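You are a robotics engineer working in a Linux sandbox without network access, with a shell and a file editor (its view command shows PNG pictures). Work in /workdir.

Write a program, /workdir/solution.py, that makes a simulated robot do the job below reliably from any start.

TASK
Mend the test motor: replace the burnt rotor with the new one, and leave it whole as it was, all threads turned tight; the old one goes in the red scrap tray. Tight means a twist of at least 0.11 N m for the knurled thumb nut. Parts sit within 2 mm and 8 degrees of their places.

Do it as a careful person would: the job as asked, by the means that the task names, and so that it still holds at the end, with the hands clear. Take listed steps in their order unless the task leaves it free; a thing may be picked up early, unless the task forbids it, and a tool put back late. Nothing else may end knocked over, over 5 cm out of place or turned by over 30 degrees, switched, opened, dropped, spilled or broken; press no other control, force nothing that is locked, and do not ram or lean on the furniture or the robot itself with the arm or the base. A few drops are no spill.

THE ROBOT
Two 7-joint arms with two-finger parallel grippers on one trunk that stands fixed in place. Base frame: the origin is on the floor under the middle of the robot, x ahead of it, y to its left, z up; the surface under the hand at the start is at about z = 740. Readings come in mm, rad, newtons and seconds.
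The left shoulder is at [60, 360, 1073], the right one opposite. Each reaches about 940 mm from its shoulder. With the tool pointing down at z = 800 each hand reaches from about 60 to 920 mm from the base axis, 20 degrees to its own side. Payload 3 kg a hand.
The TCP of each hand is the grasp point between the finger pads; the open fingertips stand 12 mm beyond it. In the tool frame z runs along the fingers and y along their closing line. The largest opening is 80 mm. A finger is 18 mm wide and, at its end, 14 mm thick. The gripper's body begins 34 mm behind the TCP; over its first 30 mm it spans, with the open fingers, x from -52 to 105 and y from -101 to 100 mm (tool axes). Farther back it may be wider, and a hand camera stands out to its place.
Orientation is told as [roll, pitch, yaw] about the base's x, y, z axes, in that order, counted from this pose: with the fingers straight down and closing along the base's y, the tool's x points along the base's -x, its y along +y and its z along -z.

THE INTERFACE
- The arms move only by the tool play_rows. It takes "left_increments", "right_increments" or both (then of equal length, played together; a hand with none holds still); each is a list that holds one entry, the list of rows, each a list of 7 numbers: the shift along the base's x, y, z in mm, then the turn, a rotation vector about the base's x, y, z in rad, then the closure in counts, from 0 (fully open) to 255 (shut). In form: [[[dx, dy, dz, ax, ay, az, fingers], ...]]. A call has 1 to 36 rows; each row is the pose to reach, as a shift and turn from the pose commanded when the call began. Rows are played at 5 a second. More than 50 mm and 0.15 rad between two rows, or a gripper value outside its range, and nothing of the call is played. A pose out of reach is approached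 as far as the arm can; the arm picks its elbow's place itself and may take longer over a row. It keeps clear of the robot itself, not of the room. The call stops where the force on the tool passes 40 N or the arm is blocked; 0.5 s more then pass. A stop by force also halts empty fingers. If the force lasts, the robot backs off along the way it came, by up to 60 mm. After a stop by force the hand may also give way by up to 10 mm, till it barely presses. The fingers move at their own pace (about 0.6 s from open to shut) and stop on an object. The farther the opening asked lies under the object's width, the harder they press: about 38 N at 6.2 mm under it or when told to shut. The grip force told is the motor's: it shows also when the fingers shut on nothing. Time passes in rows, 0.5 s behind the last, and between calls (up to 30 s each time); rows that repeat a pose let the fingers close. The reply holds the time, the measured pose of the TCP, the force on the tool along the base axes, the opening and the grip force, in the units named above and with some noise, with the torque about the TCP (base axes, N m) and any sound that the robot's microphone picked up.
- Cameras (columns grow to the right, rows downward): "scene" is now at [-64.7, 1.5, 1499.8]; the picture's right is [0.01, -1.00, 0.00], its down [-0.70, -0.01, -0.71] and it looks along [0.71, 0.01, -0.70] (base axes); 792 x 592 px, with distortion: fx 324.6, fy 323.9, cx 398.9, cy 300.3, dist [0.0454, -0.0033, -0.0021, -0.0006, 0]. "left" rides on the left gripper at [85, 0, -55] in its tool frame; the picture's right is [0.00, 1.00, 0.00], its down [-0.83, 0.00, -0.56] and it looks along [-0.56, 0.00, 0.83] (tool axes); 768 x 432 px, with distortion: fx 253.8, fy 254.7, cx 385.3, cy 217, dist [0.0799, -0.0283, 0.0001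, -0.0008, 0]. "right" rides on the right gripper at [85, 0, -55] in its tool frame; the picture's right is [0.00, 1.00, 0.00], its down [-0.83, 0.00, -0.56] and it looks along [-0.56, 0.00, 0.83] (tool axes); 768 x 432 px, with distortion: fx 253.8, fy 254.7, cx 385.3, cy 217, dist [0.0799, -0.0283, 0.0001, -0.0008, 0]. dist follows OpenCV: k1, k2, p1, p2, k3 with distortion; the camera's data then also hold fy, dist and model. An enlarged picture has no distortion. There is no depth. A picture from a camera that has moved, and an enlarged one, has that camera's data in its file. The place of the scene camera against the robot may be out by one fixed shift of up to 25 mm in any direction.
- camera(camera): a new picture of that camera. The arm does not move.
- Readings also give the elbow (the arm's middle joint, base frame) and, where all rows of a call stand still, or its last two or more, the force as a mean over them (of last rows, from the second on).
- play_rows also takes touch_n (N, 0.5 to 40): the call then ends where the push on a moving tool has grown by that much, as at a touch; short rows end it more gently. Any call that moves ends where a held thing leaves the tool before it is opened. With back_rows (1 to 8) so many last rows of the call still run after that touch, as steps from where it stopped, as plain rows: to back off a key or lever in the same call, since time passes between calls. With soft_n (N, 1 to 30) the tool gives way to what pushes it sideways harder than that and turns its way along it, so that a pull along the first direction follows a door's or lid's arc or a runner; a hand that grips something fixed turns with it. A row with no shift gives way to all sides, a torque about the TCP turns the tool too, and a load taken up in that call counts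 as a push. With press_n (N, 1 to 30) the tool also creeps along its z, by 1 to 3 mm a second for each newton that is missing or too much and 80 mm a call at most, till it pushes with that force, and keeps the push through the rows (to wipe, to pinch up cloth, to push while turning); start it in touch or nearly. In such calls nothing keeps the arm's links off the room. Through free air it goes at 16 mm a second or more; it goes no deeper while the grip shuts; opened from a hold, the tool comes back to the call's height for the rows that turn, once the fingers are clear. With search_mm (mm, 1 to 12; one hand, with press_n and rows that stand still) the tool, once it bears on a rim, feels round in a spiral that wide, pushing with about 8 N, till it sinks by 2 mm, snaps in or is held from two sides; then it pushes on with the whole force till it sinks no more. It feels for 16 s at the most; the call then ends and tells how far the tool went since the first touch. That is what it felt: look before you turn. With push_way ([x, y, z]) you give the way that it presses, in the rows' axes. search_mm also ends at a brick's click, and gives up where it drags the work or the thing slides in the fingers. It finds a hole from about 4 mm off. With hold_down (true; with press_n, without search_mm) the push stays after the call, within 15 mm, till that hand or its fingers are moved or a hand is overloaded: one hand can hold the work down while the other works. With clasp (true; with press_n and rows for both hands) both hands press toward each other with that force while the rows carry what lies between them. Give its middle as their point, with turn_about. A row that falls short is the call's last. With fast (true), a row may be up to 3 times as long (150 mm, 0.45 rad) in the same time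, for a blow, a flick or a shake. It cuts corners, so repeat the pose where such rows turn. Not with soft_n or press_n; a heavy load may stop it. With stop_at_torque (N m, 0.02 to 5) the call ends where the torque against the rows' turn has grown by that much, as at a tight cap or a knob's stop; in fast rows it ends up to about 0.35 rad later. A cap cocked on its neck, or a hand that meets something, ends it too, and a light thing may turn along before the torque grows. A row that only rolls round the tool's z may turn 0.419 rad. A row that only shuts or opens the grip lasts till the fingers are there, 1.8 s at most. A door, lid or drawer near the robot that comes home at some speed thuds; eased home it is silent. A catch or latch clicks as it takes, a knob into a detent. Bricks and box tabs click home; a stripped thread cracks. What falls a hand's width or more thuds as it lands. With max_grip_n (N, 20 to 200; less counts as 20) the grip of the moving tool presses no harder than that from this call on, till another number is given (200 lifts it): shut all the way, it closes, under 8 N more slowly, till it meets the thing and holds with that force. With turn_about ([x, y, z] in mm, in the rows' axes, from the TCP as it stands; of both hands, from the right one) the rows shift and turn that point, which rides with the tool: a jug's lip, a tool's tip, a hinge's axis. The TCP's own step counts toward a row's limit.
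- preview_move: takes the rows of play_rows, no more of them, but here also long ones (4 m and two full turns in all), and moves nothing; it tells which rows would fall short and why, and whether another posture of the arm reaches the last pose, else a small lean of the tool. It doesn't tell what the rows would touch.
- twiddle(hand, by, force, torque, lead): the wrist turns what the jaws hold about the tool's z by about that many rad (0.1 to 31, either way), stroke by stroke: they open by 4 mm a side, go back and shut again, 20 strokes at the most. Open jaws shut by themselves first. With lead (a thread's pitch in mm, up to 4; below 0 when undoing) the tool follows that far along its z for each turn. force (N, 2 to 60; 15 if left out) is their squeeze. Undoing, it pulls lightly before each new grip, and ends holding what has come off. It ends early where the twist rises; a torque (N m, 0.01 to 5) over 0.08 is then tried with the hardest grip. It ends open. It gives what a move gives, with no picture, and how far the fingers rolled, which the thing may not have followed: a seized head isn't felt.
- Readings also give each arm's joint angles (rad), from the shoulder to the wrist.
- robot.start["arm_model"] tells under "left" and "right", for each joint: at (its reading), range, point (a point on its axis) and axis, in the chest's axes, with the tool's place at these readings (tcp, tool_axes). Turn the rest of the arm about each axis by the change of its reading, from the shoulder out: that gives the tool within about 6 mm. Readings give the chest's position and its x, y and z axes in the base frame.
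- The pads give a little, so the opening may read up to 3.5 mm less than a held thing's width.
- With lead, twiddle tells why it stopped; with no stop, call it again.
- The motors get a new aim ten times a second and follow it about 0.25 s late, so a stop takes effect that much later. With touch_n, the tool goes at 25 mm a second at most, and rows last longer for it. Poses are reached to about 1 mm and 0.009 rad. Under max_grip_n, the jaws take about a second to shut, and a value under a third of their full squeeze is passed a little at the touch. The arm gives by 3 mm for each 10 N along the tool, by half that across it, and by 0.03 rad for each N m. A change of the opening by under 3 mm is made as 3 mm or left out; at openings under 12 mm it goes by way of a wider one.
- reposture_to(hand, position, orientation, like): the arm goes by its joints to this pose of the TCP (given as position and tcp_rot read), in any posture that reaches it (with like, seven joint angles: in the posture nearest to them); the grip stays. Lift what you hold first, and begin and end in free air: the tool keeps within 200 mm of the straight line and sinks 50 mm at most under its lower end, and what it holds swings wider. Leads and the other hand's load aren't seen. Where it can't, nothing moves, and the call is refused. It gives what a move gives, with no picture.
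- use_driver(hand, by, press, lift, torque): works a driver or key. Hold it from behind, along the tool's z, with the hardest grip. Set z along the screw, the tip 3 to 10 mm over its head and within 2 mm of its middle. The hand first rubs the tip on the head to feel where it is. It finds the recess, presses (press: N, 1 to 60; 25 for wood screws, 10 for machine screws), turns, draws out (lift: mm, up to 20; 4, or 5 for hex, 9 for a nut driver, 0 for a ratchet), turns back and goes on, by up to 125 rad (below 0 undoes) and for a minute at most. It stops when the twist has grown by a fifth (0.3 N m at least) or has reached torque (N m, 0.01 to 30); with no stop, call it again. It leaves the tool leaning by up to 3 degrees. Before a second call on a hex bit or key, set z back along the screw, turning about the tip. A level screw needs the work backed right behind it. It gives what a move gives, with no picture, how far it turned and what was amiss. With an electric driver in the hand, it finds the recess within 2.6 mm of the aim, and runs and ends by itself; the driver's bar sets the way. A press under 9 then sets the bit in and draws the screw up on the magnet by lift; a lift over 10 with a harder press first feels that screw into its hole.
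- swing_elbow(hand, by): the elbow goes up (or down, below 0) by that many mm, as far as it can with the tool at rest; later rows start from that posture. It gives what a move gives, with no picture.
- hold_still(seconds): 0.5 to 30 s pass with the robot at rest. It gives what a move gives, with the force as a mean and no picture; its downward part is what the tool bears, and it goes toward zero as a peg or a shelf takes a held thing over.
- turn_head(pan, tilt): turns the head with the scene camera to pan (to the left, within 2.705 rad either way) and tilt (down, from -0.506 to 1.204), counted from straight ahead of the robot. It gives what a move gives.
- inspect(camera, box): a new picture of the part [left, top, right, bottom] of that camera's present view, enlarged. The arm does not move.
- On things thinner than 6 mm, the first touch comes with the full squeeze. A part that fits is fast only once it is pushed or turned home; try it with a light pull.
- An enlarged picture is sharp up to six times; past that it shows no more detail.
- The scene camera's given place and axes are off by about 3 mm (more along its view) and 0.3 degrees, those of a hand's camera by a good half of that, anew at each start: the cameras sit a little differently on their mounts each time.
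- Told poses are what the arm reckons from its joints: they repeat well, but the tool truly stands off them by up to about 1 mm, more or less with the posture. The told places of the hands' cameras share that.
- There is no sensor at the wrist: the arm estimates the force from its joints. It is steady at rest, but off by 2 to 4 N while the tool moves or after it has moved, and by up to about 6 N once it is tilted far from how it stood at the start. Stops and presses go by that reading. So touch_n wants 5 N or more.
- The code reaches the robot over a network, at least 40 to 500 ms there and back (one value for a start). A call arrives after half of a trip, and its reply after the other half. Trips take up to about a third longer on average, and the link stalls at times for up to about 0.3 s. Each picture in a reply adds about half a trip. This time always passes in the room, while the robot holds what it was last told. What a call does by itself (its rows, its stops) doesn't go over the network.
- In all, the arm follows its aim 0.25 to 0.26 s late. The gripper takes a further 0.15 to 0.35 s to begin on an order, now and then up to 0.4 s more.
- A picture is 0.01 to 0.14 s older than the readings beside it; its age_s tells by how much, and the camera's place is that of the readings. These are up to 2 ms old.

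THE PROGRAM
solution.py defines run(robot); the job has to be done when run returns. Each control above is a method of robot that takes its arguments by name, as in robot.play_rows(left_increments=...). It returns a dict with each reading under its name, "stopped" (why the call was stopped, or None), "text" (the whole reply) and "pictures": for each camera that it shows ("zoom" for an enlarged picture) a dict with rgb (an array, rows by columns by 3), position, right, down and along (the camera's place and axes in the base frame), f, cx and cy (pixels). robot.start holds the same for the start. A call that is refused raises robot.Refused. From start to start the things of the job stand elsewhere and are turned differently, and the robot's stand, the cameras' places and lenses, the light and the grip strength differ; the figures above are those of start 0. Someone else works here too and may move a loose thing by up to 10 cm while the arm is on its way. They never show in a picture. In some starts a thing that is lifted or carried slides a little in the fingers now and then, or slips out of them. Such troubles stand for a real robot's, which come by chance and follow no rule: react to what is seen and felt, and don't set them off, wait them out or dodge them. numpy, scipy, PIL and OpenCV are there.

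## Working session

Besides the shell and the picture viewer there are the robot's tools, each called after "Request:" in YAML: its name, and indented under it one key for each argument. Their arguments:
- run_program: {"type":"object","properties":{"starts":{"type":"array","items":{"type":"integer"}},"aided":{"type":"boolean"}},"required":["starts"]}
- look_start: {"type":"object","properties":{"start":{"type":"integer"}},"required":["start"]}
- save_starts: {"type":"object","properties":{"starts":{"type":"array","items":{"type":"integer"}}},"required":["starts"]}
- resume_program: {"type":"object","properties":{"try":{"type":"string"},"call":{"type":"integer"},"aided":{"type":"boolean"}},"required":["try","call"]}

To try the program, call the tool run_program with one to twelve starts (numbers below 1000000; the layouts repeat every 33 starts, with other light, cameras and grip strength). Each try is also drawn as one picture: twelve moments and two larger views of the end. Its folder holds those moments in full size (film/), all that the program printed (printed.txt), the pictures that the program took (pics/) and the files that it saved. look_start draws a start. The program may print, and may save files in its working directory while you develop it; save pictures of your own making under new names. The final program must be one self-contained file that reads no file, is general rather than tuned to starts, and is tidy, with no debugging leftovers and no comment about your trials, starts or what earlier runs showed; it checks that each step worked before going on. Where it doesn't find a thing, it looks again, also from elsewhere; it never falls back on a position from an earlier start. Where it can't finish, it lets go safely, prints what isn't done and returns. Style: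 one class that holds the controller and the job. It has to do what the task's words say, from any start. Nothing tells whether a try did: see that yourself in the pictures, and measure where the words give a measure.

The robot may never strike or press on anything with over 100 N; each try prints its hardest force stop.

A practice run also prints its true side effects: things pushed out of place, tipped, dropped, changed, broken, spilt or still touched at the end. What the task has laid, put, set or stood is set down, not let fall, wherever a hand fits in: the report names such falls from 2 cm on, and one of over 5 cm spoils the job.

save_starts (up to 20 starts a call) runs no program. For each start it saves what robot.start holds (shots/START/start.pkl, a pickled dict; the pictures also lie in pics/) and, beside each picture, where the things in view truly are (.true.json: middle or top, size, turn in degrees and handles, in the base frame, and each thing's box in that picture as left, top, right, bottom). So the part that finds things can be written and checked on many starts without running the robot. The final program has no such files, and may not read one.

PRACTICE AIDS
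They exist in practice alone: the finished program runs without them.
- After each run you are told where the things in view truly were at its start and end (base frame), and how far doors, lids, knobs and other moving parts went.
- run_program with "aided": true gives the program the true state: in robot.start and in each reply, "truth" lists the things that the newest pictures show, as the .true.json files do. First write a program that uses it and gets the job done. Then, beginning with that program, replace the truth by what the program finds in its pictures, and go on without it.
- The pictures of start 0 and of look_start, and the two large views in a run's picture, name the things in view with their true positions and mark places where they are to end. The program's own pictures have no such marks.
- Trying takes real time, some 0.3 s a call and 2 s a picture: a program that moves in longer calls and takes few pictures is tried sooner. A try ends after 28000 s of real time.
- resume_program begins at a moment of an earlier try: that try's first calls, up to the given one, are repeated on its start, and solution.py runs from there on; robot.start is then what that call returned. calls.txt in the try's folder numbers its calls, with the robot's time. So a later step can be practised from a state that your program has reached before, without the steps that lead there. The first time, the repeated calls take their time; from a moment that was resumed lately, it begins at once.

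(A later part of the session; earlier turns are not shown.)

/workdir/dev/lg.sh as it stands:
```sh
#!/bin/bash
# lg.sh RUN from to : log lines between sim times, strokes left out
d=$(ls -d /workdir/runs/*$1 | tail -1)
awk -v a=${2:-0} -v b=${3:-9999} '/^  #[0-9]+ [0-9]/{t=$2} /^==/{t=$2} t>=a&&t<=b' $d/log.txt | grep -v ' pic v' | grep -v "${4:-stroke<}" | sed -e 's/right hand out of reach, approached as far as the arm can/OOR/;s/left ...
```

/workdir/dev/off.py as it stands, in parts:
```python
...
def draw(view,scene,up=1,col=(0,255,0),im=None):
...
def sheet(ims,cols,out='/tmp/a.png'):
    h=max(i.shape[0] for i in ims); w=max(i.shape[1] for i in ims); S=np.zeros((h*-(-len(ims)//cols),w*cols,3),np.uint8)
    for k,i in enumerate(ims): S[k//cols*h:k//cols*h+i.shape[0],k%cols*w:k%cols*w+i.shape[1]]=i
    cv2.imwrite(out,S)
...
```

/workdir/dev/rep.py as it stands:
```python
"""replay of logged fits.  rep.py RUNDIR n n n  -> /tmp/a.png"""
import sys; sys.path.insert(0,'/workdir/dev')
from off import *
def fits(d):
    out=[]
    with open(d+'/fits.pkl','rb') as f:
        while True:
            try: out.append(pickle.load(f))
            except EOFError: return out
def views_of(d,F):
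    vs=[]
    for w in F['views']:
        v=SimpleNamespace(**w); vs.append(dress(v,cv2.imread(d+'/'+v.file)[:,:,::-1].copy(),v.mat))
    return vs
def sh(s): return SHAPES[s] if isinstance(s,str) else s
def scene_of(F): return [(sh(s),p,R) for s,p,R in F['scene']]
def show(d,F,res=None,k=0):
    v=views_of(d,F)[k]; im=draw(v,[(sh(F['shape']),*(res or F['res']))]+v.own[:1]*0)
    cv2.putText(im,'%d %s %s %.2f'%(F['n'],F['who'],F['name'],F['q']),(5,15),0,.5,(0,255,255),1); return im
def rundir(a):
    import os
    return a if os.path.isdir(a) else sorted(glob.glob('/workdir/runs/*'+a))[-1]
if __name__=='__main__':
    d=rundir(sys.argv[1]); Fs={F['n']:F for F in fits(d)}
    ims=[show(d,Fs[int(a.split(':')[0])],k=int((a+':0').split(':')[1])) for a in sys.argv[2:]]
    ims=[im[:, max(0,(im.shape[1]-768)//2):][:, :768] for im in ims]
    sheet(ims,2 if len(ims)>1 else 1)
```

View /tmp/a.png

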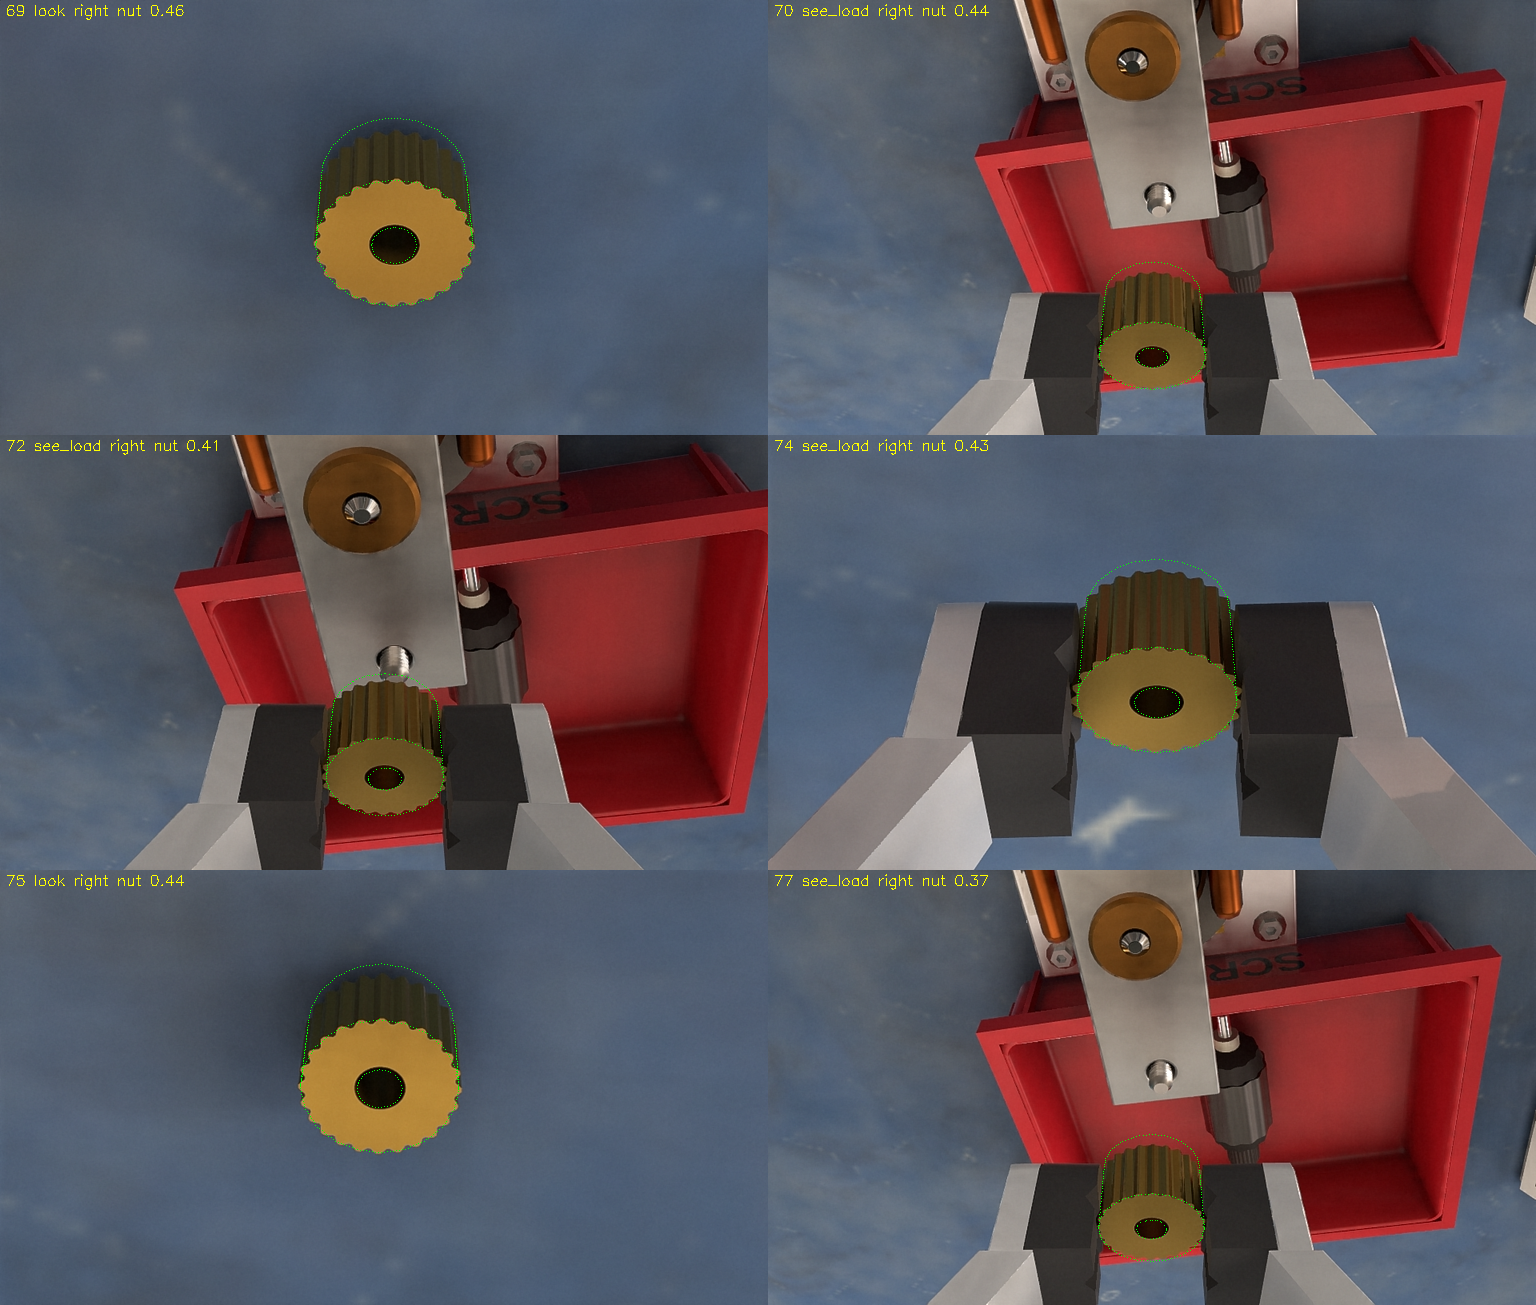

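```bash
cd /workdir/dev; ./lg.sh 015_start2 100 135; echo; grep -n "nut q" ../runs/015_start2/log.txt | grep -v genexpr | sed 's/  */ /g' | cut -c1-150 | head -60
```

```text
 #34 104.2 travel<bring r 21 [700.5,-122.5,929.4] [0.0,0.0,1.478] F [-0.1,0.8,1.8] w 16.9 40.6 -0.138 -1.176 
 #35 109.1 travel<bring r 21 [681.2,-272.7,930.7] [0.002,-0.002,-1.424] F [-1.8,1.2,0.0] w 16.9 41.6 -0.703 1.3 
 #36 110.4 travel<bring r 7 [680.5,-280.4,886.2] [0.0,-0.002,-1.573] F [-2.8,0.4,2.5] w 0.0 28.9 -0.674 1.391 ['heard: thud','stopped in row 3 (right hand): the held thing left the tool; the
!! TROUBLE the left nut has slipped from the fingers
 #37 111.7 jaws<tidy_up r 1 [680.5,-280.4,886.1] [0.0,-0.002,-1.573] F [-2.8,0.5,2.4] w 30.0 0.0 -0.674 1.391 
 #38 113.2 travel<lookout r swing_elbow [680.5,-280.4,886.2] [0.0,-0.003,-1.573] F [-2.7,0.0,2.4] w 30.0 0.0 -0.241 1.599 ['OOR: row 1']
 #39 118.1 travel<lookout r 21 [654.7,-234.7,924.9] [-0.214,0.136,1.068] F [-0.1,0.9,3.0] w 30.0 0.1 0.073 -0.538 
 #40 120.4 travel<lookout r 8 [643.5,-216.9,940.5] [-0.003,0.351,2.095] F [-0.9,1.2,2.0] w 30.0 0.1 0.182 -1.388 
 #42 125.7 travel<lookout r 21 [666.5,-360.0,939.9] [0.323,-0.012,-0.169] F [-1.9,4.5,2.3] w 30.0 0.0 0.061 -0.192 
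 #43 129.0 travel<lookout r 13 [680.1,-448.7,940.2] [-0.004,0.7,-1.573] F [-2.6,4.5,1.8] w 30.0 0.1 -0.082 0.887 
 fit28 <genexpr> left nut q 0.51 at [ 680.4 -284.7 747.7] z [ 0.83 -0.52 -0.19] moved [ 1.5 1.4 -0. ] [-0. -0. -0.] ERR [-0.6 -0.7 1.7] tilt 0
 fit29 <genexpr> left nut q 0.48 at [ 679.6 -284.4 747.6] z [-0.79 0.61 0.01] moved [0.1 0.9 0.6] [-0. -0.01 0.01] ERR [-1.4 -0.4 1.6] tilt 0
 fit30 <genexpr> left nut q 0.60 at [ 680.6 -284.5 747.5] z [ 0.19 -0.95 -0.23] moved [ 1.1 -0.2 0.4] [-0.03 -0.01 -0.02] ERR [-0.4 -0.5 1.5] tilt 0
 fit31 <genexpr> left nut q 0.66 at [ 680.2 -285.4 747.2] z [0.02 0.12 0.99] moved [-0.4 0.1 1.4] [ 0.02 0.01 -0.01] ERR [-0.8 -1.4 1.2] tilt 0
 fit32 <genexpr> left nut q 0.57 at [ 680.5 -284.7 746.7] z [-0.03 0.01 1. ] moved [-0. 0.4 1.3] [0.02 0.01 0. ] ERR [-0.5 -0.7 0.7] tilt 0
 fit33 <genexpr> left nut q 0.00 at [720. 12.5 848.2] z [-0. 0. 1.] moved [0. 0. 0.] [0. 0. 0.] ERR [ 0. 66.5 0.2] tilt 0

42: fit27 look left nut q 0.65 at [720. 12.6 848.2] z [-0. 0. 1.] moved [-0.1 0.1 0. ] [-0. -0. 0.] ERR [-0. -0.4 0.2] tilt 0
96: fit41 look right nut q 0.70 at [720.3 -53.9 848.7] z [-0. 0. 1.] moved [0.1 0.1 0.3] [-0. -0. 0.] ERR [0.3 0.1 0.7] tilt 0
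291: fit93 look left nut q 0.44 at [ 680.1 -284.8 747.8] z [-0. -0. 1.] moved [-0.2 -0.3 0.4] [ 0. -0. -0.02] ERR [-0.9 -0.8 1.8] tilt 0
324: fit106 look left nut q 0.44 at [ 681.5 -285.6 748.2] z [0.01 0. 1. ] moved [0.1 0.1 0.2] [-0. 0.01 -0.05] ERR [ 0.5 -0.6 2.2] tilt 0
332: fit107 see_load left nut q 0.41 at [718.9 13.6 871.8] z [0. 0.01 1. ] moved [-0.4 -0.3 -1.4] [-0. 0. -0.] ERR [-0.1 0.6 0.8] tilt 0
336: fit109 see_load left nut q 0.38 at [718.8 12. 860.3] z [0.02 0.02 1. ] moved [-1. -0.9 -0.9] [-0.01 0.01 -0. ] ERR [-1.2 -1. 0.3] tilt 0
348: fit112 look left nut q 0.52 at [719.8 12.7 853. ] z [ 0. -0. 1.] moved [ 0.2 -0.1 0.5] [ 0. 0. -0.] ERR [-0.2 -0.3 1. ] tilt 0
366: fit114 look left nut q 0.64 at [720.1 13. 848.8] z [-0. -0. 1.] moved [-0.1 0. 0.5] [ 0. -0. 0.] ERR [ 0.1 -0. 0.8] tilt 0
371: fit115 look right nut q 0.45 at [ 784.5 -178.3 747.6] z [-0.01 -0.01 1. ] moved [0.4 0.2 0.4] [ 0.01 -0.01 -0.02] ERR [-0.5 -0.3 1.6] tilt 0
380: fit116 see_load right nut q 0.51 at [717.5 -54.4 872.2] z [0.03 0.02 1. ] moved [-1.8 -1.6 -1.7] [-0.02 0.03 0. ] ERR [-1.5 -1.4 -0.8] tilt 0
384: fit118 see_load right nut q 0.52 at [715.5 -55.1 858.6] z [0.06 0.05 1. ] moved [-2.7 -2.2 -2.2] [-0.03 0.03 0. ] ERR [-4.5 -4.1 -3.4] tilt 0
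390: fit120 see_load right nut q 0.41 at [ 720.5 -200.4 777.3] z [-0. 0. 1.] moved [0.4 0. 0.2] [ 0. -0.01 0. ] ERR [-5.5 -0.4 -3.7] tilt 4
396: fit121 look right nut q 0.41 at [ 724.7 -199.6 747. ] z [0.02 0.01 1. ] moved [4.7 0.4 0.4] [-0.01 0.02 0.07] ERR [-1.3 0.4 1. ] tilt 0
401: fit122 look right nut q 0.42 at [ 725.6 -199.7 747.6] z [0.01 0. 1. ] moved [ 1. -0.2 0.6] [-0. 0.01 -0.01] ERR [-0.4 0.3 1.6] tilt 0
409: fit123 see_load right nut q 0.50 at [716.4 -55.1 872. ] z [0.02 0.02 1. ] moved [-1.5 -1.3 -1.7] [-0.02 0.02 0. ] ERR [-1.6 -1.1 -1. ] tilt 0
413: fit125 see_load right nut q 0.50 at [715.9 -55.6 857.2] z [0.06 0.05 1. ] moved [-2.7 -2.2 -2.2] [-0.03 0.04 0. ] ERR [-4.1 -3.6 -2.8] tilt 0
419: fit127 see_load right nut q 0.43 at [ 720.6 -199.9 777.5] z [-0.01 0.01 1. ] moved [0.7 0. 0.4] [-0. -0.01 0. ] ERR [-5.4 0.1 -2.5] tilt 4
425: fit128 look right nut q 0.40 at [ 724.7 -199.8 747. ] z [0.02 0.01 1. ] moved [4.7 0.2 0.4] [-0.01 0.02 0.07] ERR [-1.3 0.2 1. ] tilt 0
430: fit129 look right nut q 0.41 at [ 725.4 -199.8 747.5] z [0.01 0. 1. ] moved [ 0.7 -0.1 0.5] [-0. 0.01 0.01] ERR [-0.6 0.2 1.5] tilt 0
438: fit130 see_load right nut q 0.52 at [715.8 -55.6 871.5] z [0.02 0.03 1. ] moved [-2.1 -1.8 -2.2] [-0.02 0.03 -0. ] ERR [-2.2 -1.6 -1.5] tilt 0
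442: fit132 see_load right nut q 0.50 at [716.4 -54.6 858.9] z [0.05 0.04 1. ] moved [-1.7 -1.4 -1.4] [-0.02 0.02 -0. ] ERR [-4.6 -3.6 -3.1] tilt 0
447: fit134 see_load right nut q 0.40 at [ 720. -200.2 776.7] z [0. 0.01 1. ] moved [0.2 0. 0.1] [-0. 0. -0.] ERR [-5. -0.2 -3.3] tilt 4
453: fit135 look right nut q 0.41 at [ 725.3 -200. 747. ] z [0.02 0.01 1. ] moved [5.3 0. 0.4] [-0.01 0.02 0.01] ERR [-0.7 0. 1. ] tilt 0
458: fit136 look right nut q 0.40 at [ 725.6 -199.9 747.5] z [0.01 0. 1. ] moved [0.3 0. 0.6] [-0. 0.01 0.01] ERR [-0.4 0.1 1.5] tilt 0
466: fit137 see_load right nut q 0.54 at [715.9 -55.1 871.2] z [0.02 0.02 1. ] moved [-2.2 -1.9 -2.4] [-0.02 0.03 0. ] ERR [-2.1 -2.1 -0.8] tilt 0
471: fit139 see_load right nut q 0.42 at [ 719.7 -199.9 776.6] z [0. 0. 1.] moved [0.1 0.1 0.1] [-0. 0. -0.] ERR [-3.3 0.1 -1.4] tilt 2
477: fit140 look right nut q 0.41 at [ 722.4 -199.6 747.2] z [0.02 0.01 1. ] moved [2.4 0.4 0.6] [-0.01 0.02 0.03] ERR [-0.6 0.4 1.2] tilt 0
482: fit141 look right nut q 0.42 at [ 723. -199.6 747.6] z [0.01 0. 1. ] moved [0.6 0. 0.4] [-0. 0.01 0.05] ERR [0. 0.4 1.6] tilt 0
514: fit154 look right nut q 0.52 at [ 718.6 -103.3 745.6] z [-0. -0.02 1. ] moved [ 0.2 -1.9 0.7] [ 0.02 -0. 0. ] ERR [-0.4 -1.3 -0.4] tilt 180
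521: fit155 see_load right nut q 0.56 at [ 719.3 -198.5 778.4] z [0.01 0.02 1. ] moved [0.1 1.7 1.9] [-0.02 0. 0. ] ERR [-0.7 0.5 0.4] tilt 179
527: fit156 look right nut q 0.66 at [ 720.1 -202.4 746. ] z [-0. -0.02 1. ] moved [ 0.1 -2.4 -0.6] [ 0.02 -0. 0.01]
531: fit157 look right nut q 0.52 at [ 720. -201.5 746.3] z [-0.01 0.01 1. ] moved [-0.1 0.8 0.3] [-0.01 -0.01 -0.01]
540: fit158 see_load right nut q 0.63 at [715.3 -54.9 871.1] z [-0.21 -0.17 0.96] moved [-2.8 -2.3 -2.8] [ 0.18 -0.22 0. ] ERR [-1.7 -0.9 -1.9] tilt 1
547: fit160 see_load right nut q 0.52 at [ 839.5 -199.8 775.4] z [-0. 0. 1.] moved [-0.2 0.1 -1.6] [-0. -0. -0.] ERR [ 1.5 -0.8 -0.6] tilt 165
553: fit161 look right nut q 0.73 at [ 837.6 -199.1 746.1] z [-0. 0. 1.] moved [-2.4 0.9 -0.5] [-0. -0. -0.06] ERR [-2.4 0.9 0.1] tilt 180
559: fit162 look right nut q 0.55 at [ 838.2 -199.3 746.2] z [ 0.01 -0.01 1. ] moved [ 0.6 -0.1 0.2] [0.01 0.01 0.03] ERR [-1.8 0.7 0.2] tilt 180
563: fit163 look right nut q 0.72 at [ 837.8 -199.1 745.8] z [-0.01 0. 1. ] moved [-0.5 0.1 -0.4] [-0.01 -0.01 -0.04] ERR [-2.2 0.9 -0.2] tilt 180
571: fit164 see_load right nut q 0.49 at [ 719.9 -198.7 777.6] z [0.01 0.13 0.99] moved [-0. 1.2 1.1] [-0.13 0. 0. ] ERR [-0.1 -0.7 0.6] tilt 179
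577: fit165 look right nut q 0.56 at [ 719.5 -201.3 746.2] z [ 0. -0.06 1. ] moved [-0.5 -1.3 -0.4] [0.06 0. 0.04] ERR [-0.5 -3.3 0.2] tilt 180
582: fit166 look right nut q 0.49 at [ 719.6 -199.8 746.4] z [-0. 0.01 1. ] moved [0.1 1.4 0.2] [-0.01 -0. 0.01] ERR [-0.4 -1.8 0.4] tilt 180
591: fit167 see_load right nut q 0.65 at [715.3 -55. 869.8] z [-0.22 -0.18 0.96] moved [-2.4 -2.1 -3.5] [ 0.18 -0.22 0. ] ERR [-1.7 -1. -2.2] tilt 180
599: fit169 see_load right nut q 0.53 at [ 840.2 -200.8 777.7] z [-0.02 0.01 1. ] moved [ 0.1 -0. 0.3] [-0.01 -0.02 -0. ] ERR [ 2.2 -0.8 -1.3] tilt 16
605: fit170 look right nut q 0.68 at [ 837. -198.2 746.1] z [-0. -0. 1.] moved [-3. 1.8 -0.5] [ 0. -0. -0.08] ERR [-2. 0.8 0.1] tilt 180
```

```bash
cd /workdir/dev; OMP_NUM_THREADS=1 python rep.py 015_start2 154 155 158 161 163 118
```

```text
(no output)
```

View /tmp/a.png

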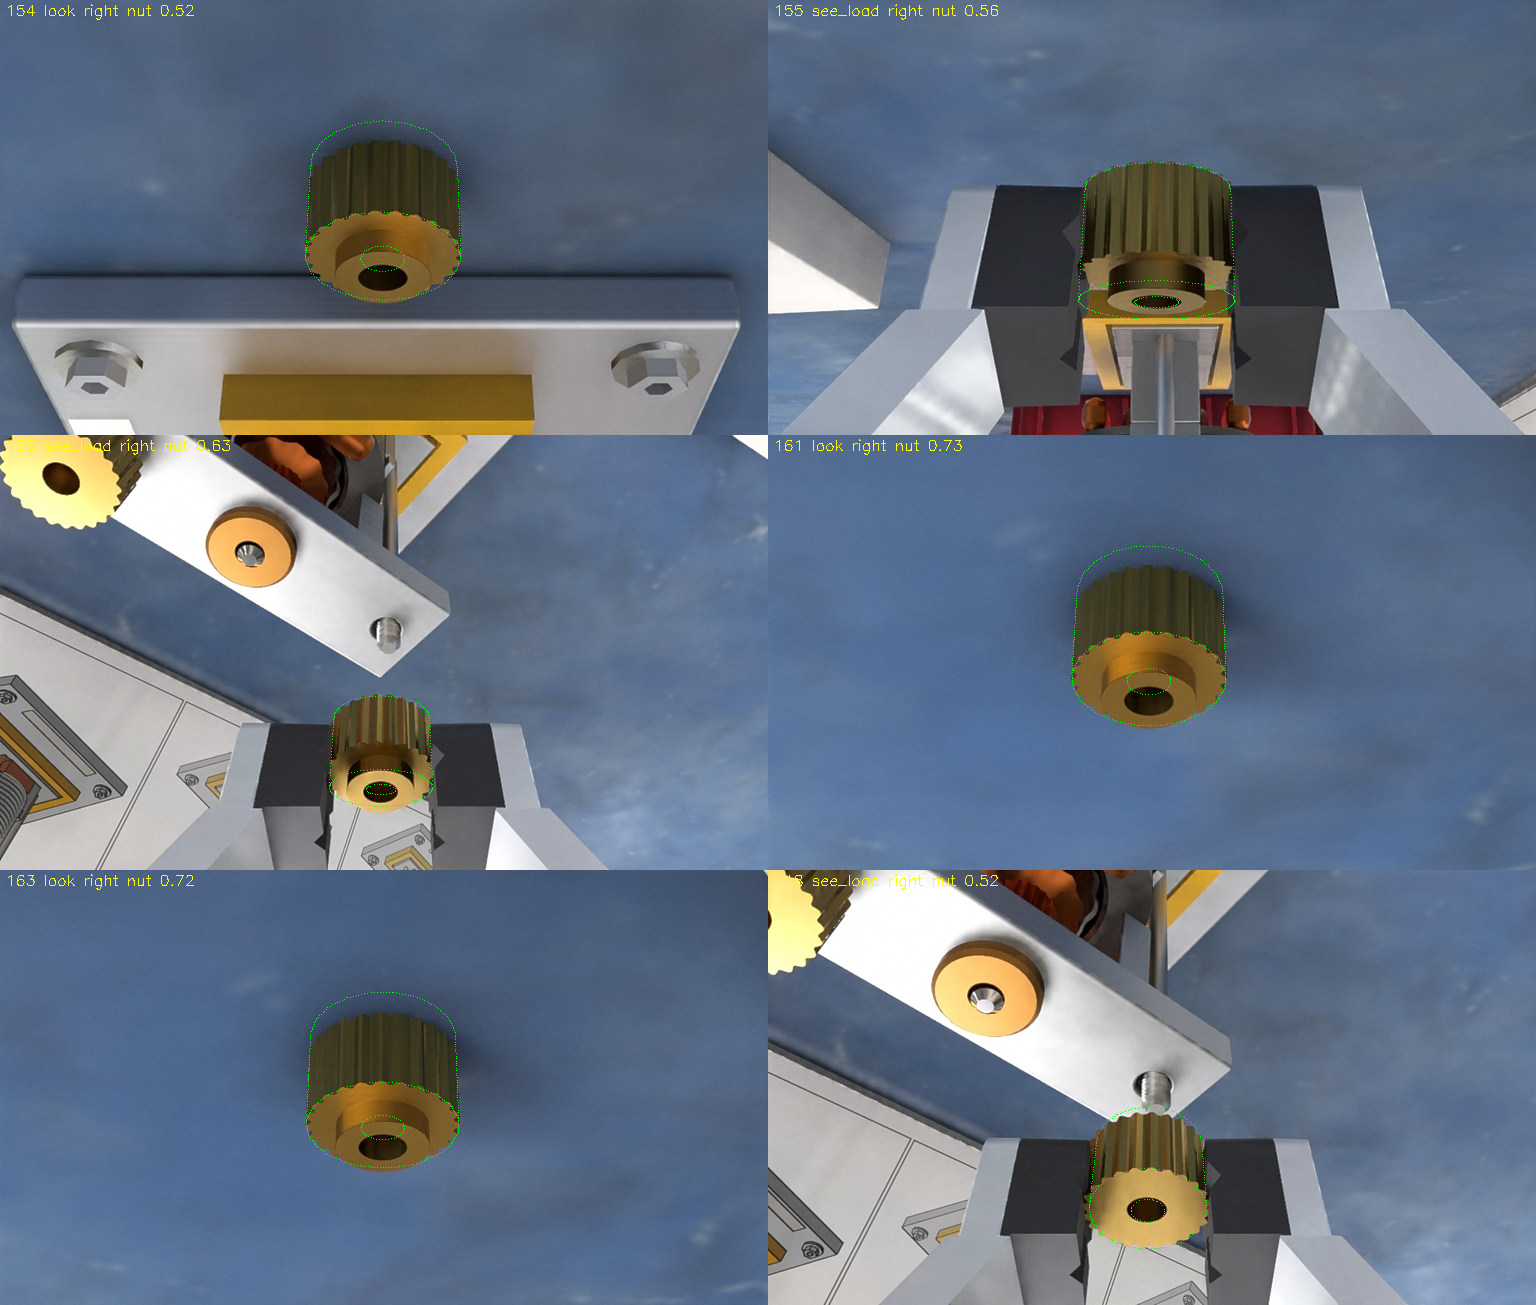

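```bash
cd /workdir/dev; W=175 ./lg.sh 015_start1 250 409 | grep -v "genexpr.*q 0.[0-3]" | head -90
```

```text
 #78 252.4 travel<pick r swing_elbow [840.1,-279.7,806.3] [0.0,0.009,-1.573] F [-0.6,1.0,-1.9] w 30.0 0.1 -0.257 1.571 ['OOR: row 1']
 #79 257.7 travel<pick r 21 [786.5,-77.5,890.9] [-0.002,-0.005,0.892] F [-0.2,1.1,-1.7] w 36.0 0.1 0.141 -0.469 
 #80 259.9 travel<pick r 6 [770.9,-21.3,890.7] [-0.002,-0.003,1.578] F [1.0,-0.3,-0.9] w 36.0 0.0 0.25 -1.051 
 fit36 see_motor motor q 0.72 at [770.1 -20.9 739.7] z [-0. 0. 1.] moved [-0.9 0.2 -0.3] [-0. -0. 0.01] ERR [ 0.1 -0.9 -0.3] tilt 0
 fit37 look bridge q 0.91 at [770.1 -21. 841.7] z [-0. -0. 1.] moved [ 0. -0.1 -0. ] [ 0. -0. -0.01] ERR [ 0.1 -1. 0.2] tilt 0
 #82 262.1 pick<pick r 1 [770.5,-21.4,872.1] [-0.004,-0.004,1.576] F [0.0,0.7,-1.6] w 36.0 0.1 0.248 -1.047 
 #83 264.5 feel<pick r 7 [769.9,-21.0,840.7] [-0.002,-0.004,1.576] F [-1.1,0.2,-1.1] w 36.0 0.2 0.241 -1.045 
 #84 266.2 jaws<shut r 1 [770.0,-21.1,841.0] [-0.002,-0.004,1.576] F [-1.1,0.0,-1.0] w 23.8 38.5 0.241 -1.045 
 #85 268.2 pick<pick r 5 [769.9,-21.2,885.8] [-0.002,-0.004,1.576] F [-0.5,0.4,-3.9] w 23.8 38.2 0.25 -1.047 
 #86 270.9 travel<bring r 19 [780.5,-143.7,886.9] [-0.002,-0.003,1.578] F [-0.4,0.6,-3.0] w 0.0 28.7 0.246 -1.185 ['stopped in row 7 (right hand): the held thing left the tool
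!! TROUBLE the bridge has slipped from the fingers
 #87 272.6 jaws<tidy_up r 1 [780.5,-143.7,886.7] [0.0,-0.002,1.578] F [-0.2,0.2,-3.0] w 30.0 0.0 0.244 -1.185 
 #88 275.7 travel<lookout r 10 [717.5,-107.4,940.0] [0.002,0.347,2.616] F [0.1,-0.8,-1.6] w 30.0 0.0 0.298 -1.792 
 #90 281.8 travel<lookout r 21 [753.3,-223.5,940.5] [0.281,-0.203,0.208] F [-1.0,1.6,-2.1] w 30.0 0.0 0.208 -0.297 
 #91 286.0 travel<lookout r 16 [780.8,-312.0,940.5] [-0.003,0.702,-1.569] F [-2.4,2.3,-0.9] w 30.0 0.0 0.051 1.15 
 fit38 <genexpr> bridge q 0.57 at [ 694.9 -101.2 745.2] z [ 0.97 0.06 -0.25] moved [ 0.2 -0.8 0.7] [ 0.05 0.01 -0.01] ERR [-5.1 -1. -2.2] tilt 83
 fit39 <genexpr> bridge q 0.56 at [ 536.5 -231.9 763.4] z [-0.02 -0.99 -0.15] moved [ 0.4 -1.6 0.6] [ 0.07 -0.03 0.05] ERR [-149.2 -116.5 14.5] tilt 83
 fit40 <genexpr> bridge q 0.41 at [ 508.8 -228.5 755.5] z [-0.05 -1. 0.03] moved [ 2.9 -0.3 -0.6] [-0.02 -0.01 0.07] ERR [-176.4 -113. 4. ] tilt 83
 fit41 <genexpr> bridge q 0.40 at [ 514.2 -228.3 756.1] z [ 0.05 -0.95 -0.3 ] moved [ 0.5 -0.2 -0.1] [-0. 0.01 0.02] ERR [-172.5 -113.5 9.4] tilt 83
 fit42 <genexpr> bridge q 0.53 at [ 531.2 -231.1 759.3] z [-0.02 -0.99 -0.15] moved [ 0.3 -1.7 -0. ] [ 0.06 -0. 0.04] ERR [-154.5 -115.7 10.4] tilt 83
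 #93 293.8 travel<lookout r 12 [728.9,-121.2,854.8] [-0.005,0.354,-0.523] F [-0.6,0.5,-1.5] w 30.0 0.0 0.077 0.728 
 fit44 <genexpr> bridge q 0.50 at [ 543.5 -232.2 764.5] z [-0.02 -0.99 -0.16] moved [ 1.8 -1.4 0.4] [ 0.01 -0.05 0.04] ERR [-142.2 -116.9 15.8] tilt 83
 fit46 <genexpr> bridge q 0.44 at [ 524.7 -229.6 751.1] z [-0.02 -0.99 -0.16] moved [ 2. -2.4 -0.7] [-0.01 -0.01 0.02] ERR [-160.9 -114.3 2.4] tilt 83
 fit47 <genexpr> bridge q 0.55 at [ 508.4 -216.9 749.5] z [ 0.27 0.13 -0.95] moved [ 0. -0.6 0.5] [-0.03 0.06 0.01] ERR [-181.5 -117.8 12.3] tilt 83
 fit48 <genexpr> bridge q 0.55 at [ 504.3 -215.2 747. ] z [ 0.36 0.3 -0.88] moved [ 0.2 -0.7 0.8] [-0.02 0.02 -0.07] ERR [-186.9 -118.5 8.8] tilt 83
== 293.8 clear_away bridge cpu 22
== 293.8 scrap burnt rotor cpu 22
 pick left burnt rotor cost 0.0 [ 2. 0. 44.] [-0.71 0. -0.71]
 #95 304.2 travel<take_turn r 11 [599.5,-439.8,1080.0] [0.005,0.002,0.002] F [-0.2,0.1,0.0] w 30.0 0.0 -0.073 -0.15 
 #96 308.4 travel<pick l 15 [760.3,15.5,870.6] [0.002,-0.784,-1.29] F [-2.6,0.3,-0.3] w 26.0 0.1 0.412 -1.66 
 fit50 see_motor motor q 0.54 at [769.8 -21.3 740.4] z [0. 0. 1.] moved [-0.3 -0.4 0.4] [-0. 0. -0.01] ERR [-0.2 -1.3 0.4] tilt 0
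 fit51 look burnt rotor q 0.83 at [769.8 -21.3 792.8] z [-0. 0. 1.] moved [-0.1 0. 0.1] [-0. -0. -0.] ERR [-0.3 -1.3 0.9] tilt 0
 #98 310.8 pick<pick l 1 [763.8,0.9,857.5] [-0.002,-0.784,-1.305] F [-2.1,0.8,0.4] w 26.0 0.1 0.403 -1.648 
 #99 313.0 feel<pick l 6 [769.7,-19.2,836.8] [-0.002,-0.784,-1.305] F [-1.7,1.7,1.4] w 26.0 0.0 0.368 -1.634 
 #100 314.6 jaws<shut l 1 [769.6,-19.2,836.6] [-0.002,-0.784,-1.305] F [-2.1,1.9,1.5] w 13.2 37.8 0.368 -1.634 
 #101 318.1 pick<pick l 12 [769.2,-19.3,951.4] [-0.002,-0.784,-1.305] F [-0.6,0.5,0.6] w 13.2 38.0 0.342 -1.484 
 #102 323.5 travel<bring l 21 [770.2,218.0,855.1] [-0.155,0.485,1.281] F [0.0,1.2,1.5] w 13.2 37.6 -0.201 0.925 
 #103 324.9 travel<bring l 2 [770.5,240.0,846.9] [0.002,0.485,1.571] F [0.2,1.1,2.3] w 13.2 37.7 -0.246 1.162 
 fit52 scrap tray q 0.68 at [769.8 204.6 739.9] z [-0. 0. 1.] moved [-1. -0.2 -0.1] [ 0. 0. -0.] ERR [-0.2 -0.4 -0.1] tilt 0
 #105 327.4 travel<bring l 2 [770.6,240.3,807.2] [0.0,0.485,1.569] F [-1.9,0.3,-0.6] w 13.2 38.2 -0.222 1.127 
 fit53 see_load burnt rotor q 0.72 at [769.4 198.1 792.2] z [0.01 0.96 0.29] moved [-0.2 -0.3 1.2] [-0. 0. -0.] ERR [-0.6 -1.1 -0. ] tilt 72
 #107 329.7 set_down<scrap l 2 [769.7,240.3,787.2] [0.0,0.485,1.571] F [-0.6,0.0,0.4] w 13.2 38.1 -0.211 1.114 
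 #108 331.7 feel<set_down l 5 [770.6,240.3,775.3] [0.0,0.489,1.569] F [-1.3,2.9,4.0] w 13.2 38.0 -0.202 1.105 
 #109 333.2 jaws<release l 1 [770.2,240.7,773.6] [0.002,0.48,1.571] F [-0.1,1.9,1.3] w 26.2 0.0 -0.206 1.108 
 #110 335.0 release<set_down l 4 [770.0,263.4,818.5] [0.0,0.48,1.571] F [0.2,-0.1,1.1] w 26.2 0.1 -0.258 1.107 
 fit54 look burnt rotor q 0.58 at [768.6 197.1 757.7] z [ 0.01 1. -0.01] moved [-1.2 -1.5 0.7] [-0.01 0. -0.01] ERR [-0.3 -0.8 -0.4] tilt 90
== 335.0 install new rotor cpu 24
 pick right new rotor cost 2.4 [0. 0. 0.] [-0.94 0. 0.34]
 #112 342.3 travel<take_turn l 15 [599.7,440.9,1079.6] [-0.002,-0.002,0.0] F [-1.6,-0.3,-0.5] w 26.2 0.1 -0.4 -0.145 
 #113 346.2 travel<pick r 10 [698.6,-213.0,803.1] [-0.002,0.33,0.909] F [-1.3,-0.2,-2.5] w 40.0 0.0 0.103 -0.463 
 fit55 look new rotor q 0.62 at [ 688.7 -224.7 753.6] z [-0.61 -0.79 -0.03] moved [0.7 0.9 0.3] [ 0.01 -0.01 -0. ] ERR [ 1. -0.5 -0.5] tilt 90
 #115 348.4 pick<pick r 1 [694.7,-217.4,784.4] [0.005,0.323,0.911] F [0.6,0.6,-3.4] w 40.0 0.1 0.101 -0.463 
 #116 351.1 feel<pick r 7 [689.2,-224.9,755.9] [-0.002,0.318,0.911] F [-0.5,-1.1,-0.3] w 40.0 0.2 0.093 -0.454 
 #117 352.7 jaws<shut r 1 [689.1,-224.7,755.8] [-0.002,0.319,0.911] F [-0.5,-0.5,-0.5] w 28.0 38.1 0.093 -0.454 
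 #118 354.5 pick<pick r 4 [688.9,-225.3,785.9] [-0.002,0.318,0.909] F [-0.7,0.2,-4.0] w 28.0 38.9 0.098 -0.463 
 #119 357.1 travel<bring r 5 [720.5,-319.7,786.4] [0.002,0.351,1.051] F [-1.5,0.6,-4.5] w 28.0 38.1 0.059 -0.693 
 fit56 see_load new rotor q 0.60 at [ 720. -320.4 785.2] z [-0.5 -0.87 0.02] moved [0. 0. 1.1] [-0.02 0.01 0. ] ERR [-0.1 -0.7 0.3] tilt 88
 #121 359.4 set_down<take r 2 [720.5,-320.3,767.5] [-0.002,0.333,1.047] F [-1.8,0.8,-1.8] w 28.0 37.4 0.059 -0.686 
 #122 361.6 feel<set_down r 5 [720.6,-320.2,757.3] [-0.002,0.332,1.047] F [-0.2,0.2,0.8] w 27.8 38.2 0.058 -0.682 ["stopped in row 5 (right hand): the force on the tool change
 #123 363.2 jaws<release r 1 [720.6,-320.2,757.4] [-0.002,0.332,1.047] F [-0.5,0.1,1.0] w 39.8 0.1 0.058 -0.682 
 #124 365.0 release<set_down r 4 [727.9,-305.8,804.7] [-0.002,0.332,1.047] F [0.5,-2.1,-1.6] w 39.8 0.2 0.072 -0.693 
 fit57 look new rotor q 0.60 at [ 717.5 -320.7 754.2] z [-0.49 -0.87 -0.01] moved [-2.5 -0.7 0.1] [ 0.01 -0.01 0.01] ERR [ 0.5 -1. 0.1] tilt 90
 pick right new rotor cost 0.0 [ 2. 0. 44.] [-0.71 0. -0.71]
 #126 371.1 travel<pick r 21 [693.7,-362.5,795.8] [0.376,0.225,-1.037] F [-0.6,0.5,-1.7] w 25.8 0.1 0.223 0.405 
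 #127 374.2 travel<pick r 10 [677.5,-390.1,791.3] [0.009,0.799,-2.086] F [0.3,1.5,-1.4] w 25.8 0.2 0.347 0.801 
 fit58 look new rotor q 0.59 at [ 718. -321.2 754.2] z [-0.5 -0.87 -0.02] moved [ 0.5 -0.5 -0. ] [ 0.01 -0. -0. ] ERR [ 0.9 -1.5 0.1] tilt 90
 #129 376.3 pick<pick r 1 [685.2,-378.0,777.0] [0.005,0.806,-2.085] F [-0.9,0.9,-1.2] w 25.8 0.0 0.354 0.792 
 #130 378.5 feel<pick r 6 [696.1,-359.6,755.4] [0.005,0.806,-2.085] F [-0.2,0.7,-0.2] w 25.8 0.0 0.363 0.782 
 #131 380.1 jaws<shut r 1 [696.2,-359.9,755.7] [0.005,0.806,-2.085] F [0.0,0.6,0.2] w 13.2 37.8 0.363 0.782 
 #132 381.9 pick<pick r 4 [695.5,-359.8,785.9] [0.005,0.805,-2.086] F [-1.4,0.1,-2.7] w 13.2 37.8 0.361 0.831 
 #133 383.5 travel<bring r swing_elbow [695.9,-359.1,785.8] [0.001,0.804,-2.089] F [-1.2,-0.1,-2.4] w 13.2 38.6 0.169 0.794 ['OOR: row 1']
 #134 388.8 travel<bring r 21 [730.7,-203.4,951.7] [0.768,0.073,-0.36] F [-1.2,1.0,-1.8] w 13.2 37.6 0.316 -0.183 
 #135 393.2 travel<bring r 17 [770.6,-24.2,951.4] [0.003,-0.787,1.567] F [-2.7,-0.8,-1.4] w 12.8 37.8 0.559 -1.59 
 #136 394.4 line_up<install r 1 [770.6,-24.4,951.5] [0.003,-0.787,1.566] F [-2.6,-0.7,-1.5] w 12.8 37.7 0.559 -1.588 
 fit59 see_load new rotor q 0.78 at [769.9 -21.4 903.3] z [ 0. -0.01 1. ] moved [ 0.1 0.1 -4.1] [ 0.01 -0. -0. ] ERR [-0.1 -1.5 -0.6] tilt 2
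 fit60 see_motor motor q 0.66 at [770.3 -22.2 739.7] z [ 0. -0. 1.] moved [ 0.4 -0.9 -0.3] [0. 0. 0.] ERR [ 0.3 -2.2 -0.3] tilt 0
 #138 397.2 line_up<install r 5 [770.3,-24.4,901.8] [0.005,-0.77,1.566] F [-2.4,0.7,-1.8] w 12.8 38.0 0.513 -1.639 
 fit61 see_load new rotor q 0.80 at [769.7 -22.1 853.8] z [0. 0.01 1. ] moved [ 0.1 0.1 -0.1] [-0.01 -0. -0. ] ERR [-0.3 -1.1 -1.1] tilt 1
 fit62 see_motor motor q 0.45 at [770.1 -22.1 739.6] z [ 0. -0. 1.] moved [-0.1 0.1 -0.4] [0. 0. 0.01] ERR [ 0.1 -2.1 -0.4] tilt 0
 #140 399.3 line_up<install r 1 [770.4,-24.3,902.3] [0.005,-0.778,1.574] F [-1.9,0.0,-2.8] w 12.8 37.9 0.52 -1.649 
 #141 404.3 feel<install r 20 [770.3,-24.6,843.6] [0.005,-0.778,1.574] F [-2.2,0.7,-1.7] w 12.8 38.6 0.517 -1.7 
 #142 405.9 jaws<release r 1 [770.3,-24.6,843.8] [0.005,-0.778,1.574] F [-2.1,0.9,-0.6] w 25.8 0.1 0.517 -1.7 
 #143 408.4 release<install r 4 [770.0,-59.7,878.7] [0.002,-0.779,1.574] F [-1.0,2.0,-3.0] w 25.8 0.2 0.531 -1.717 
 fit63 see_motor motor q 0.45 at [770.1 -22.6 739.7] z [ 0. -0. 1.] moved [-0. -0.5 -0.3] [ 0. 0. -0.] ERR [ 0.1 -2.6 -0.3] tilt 0
 fit64 look new rotor q 0.59 at [770.2 -22.6 791.8] z [0. 0. 1.] moved [ 0.1 0. -0.3] [-0. 0. -0.] ERR [ 0.2 -2.6 -0.1] tilt 0
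== 408.4 install bridge cpu 28
!! TROUBLE the bridge lies where no hand can take it
== 408.4 install bridge cpu 29
!! TROUBLE the bridge lies where no hand can take it
== 408.4 install bridge cpu 29
```

View /workdir/runs/015_start1/film.png

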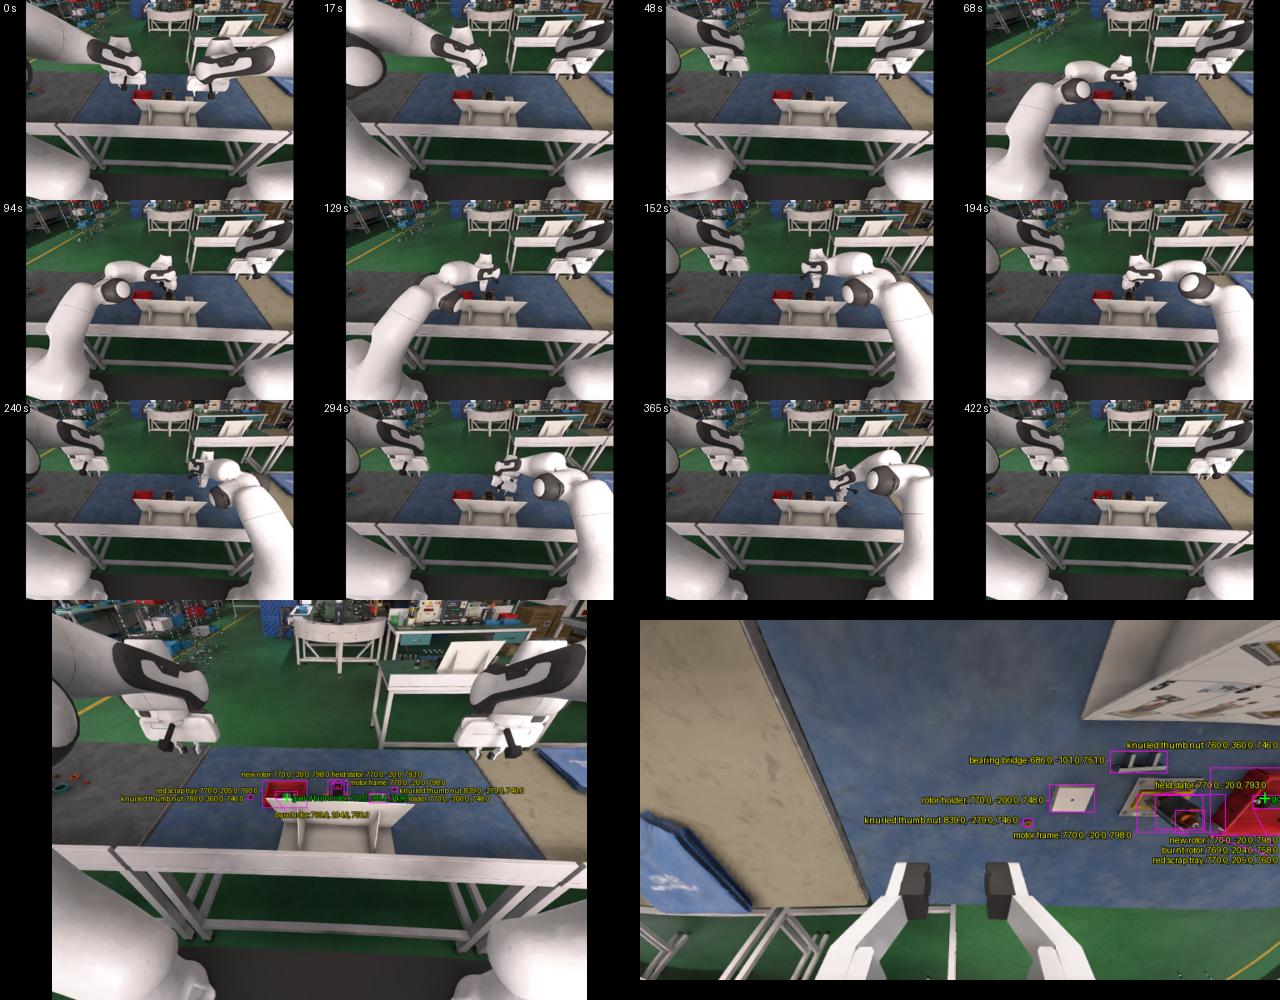

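```bash
cd /workdir/dev; grep -n "fit4[3-9]" ../runs/015_start1/log.txt | cut -c1-170; cat > /tmp/r1.py <<'EOF'
import sys; sys.path.insert(0,'/workdir/dev')
from rep import *
d=rundir('015_start1'); Fs={F['n']:F for F in fits(d)}
ims=[]
for n in (38,47):
    F=Fs[n]
    for v in views_of(d,F):
        im=draw(v,scene_of(F),col=(255,255,0)); im=draw(v,[(sh(F['shape']),*F['res'])],im=im); ims.append(im[:, max(0,(im.shape[1]-768)//2):][:, :768])
print(len(ims)); sheet(ims[:3],2)
EOF
OMP_NUM_THREADS=1 python /tmp/r1.py
```

```text
140:  fit43 <genexpr> bridge q 0.17 at [770.5 -17.4 841.1] z [0.   0.11 0.99] moved [ 0.4  3.5 -0.6] [-0.11  0.    0.01] ERR [84.5 82.  75.7] tilt 83
143:  fit44 <genexpr> bridge q 0.50 at [ 543.5 -232.2  764.5] z [-0.02 -0.99 -0.16] moved [ 1.8 -1.4  0.4] [ 0.01 -0.05  0.04] ERR [-142.2 -116.9   15.8] tilt 83
144:  fit45 <genexpr> bridge q 0.32 at [ 502.9 -226.5  756.5] z [-0.12 -0.99  0.13] moved [-6.8  0.8  2.3] [-0.04  0.09  0.02] ERR [-181.3 -111.2    3.7] tilt 83
145:  fit46 <genexpr> bridge q 0.44 at [ 524.7 -229.6  751.1] z [-0.02 -0.99 -0.16] moved [ 2.  -2.4 -0.7] [-0.01 -0.01  0.02] ERR [-160.9 -114.3    2.4] tilt 83
146:  fit47 <genexpr> bridge q 0.55 at [ 508.4 -216.9  749.5] z [ 0.27  0.13 -0.95] moved [ 0.  -0.6  0.5] [-0.03  0.06  0.01] ERR [-181.5 -117.8   12.3] tilt 83
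147:  fit48 <genexpr> bridge q 0.55 at [ 504.3 -215.2  747. ] z [ 0.36  0.3  -0.88] moved [ 0.2 -0.7  0.8] [-0.02  0.02 -0.07] ERR [-186.9 -118.5    8.8] tilt 83
148:  fit49 <genexpr> bridge q 0.11 at [770.7 -17.7 842.3] z [-0.07  0.14  0.99] moved [0.6 3.2 0.6] [-0.14 -0.07  0.  ] ERR [85.7 81.3 77. ] tilt 83
5
```

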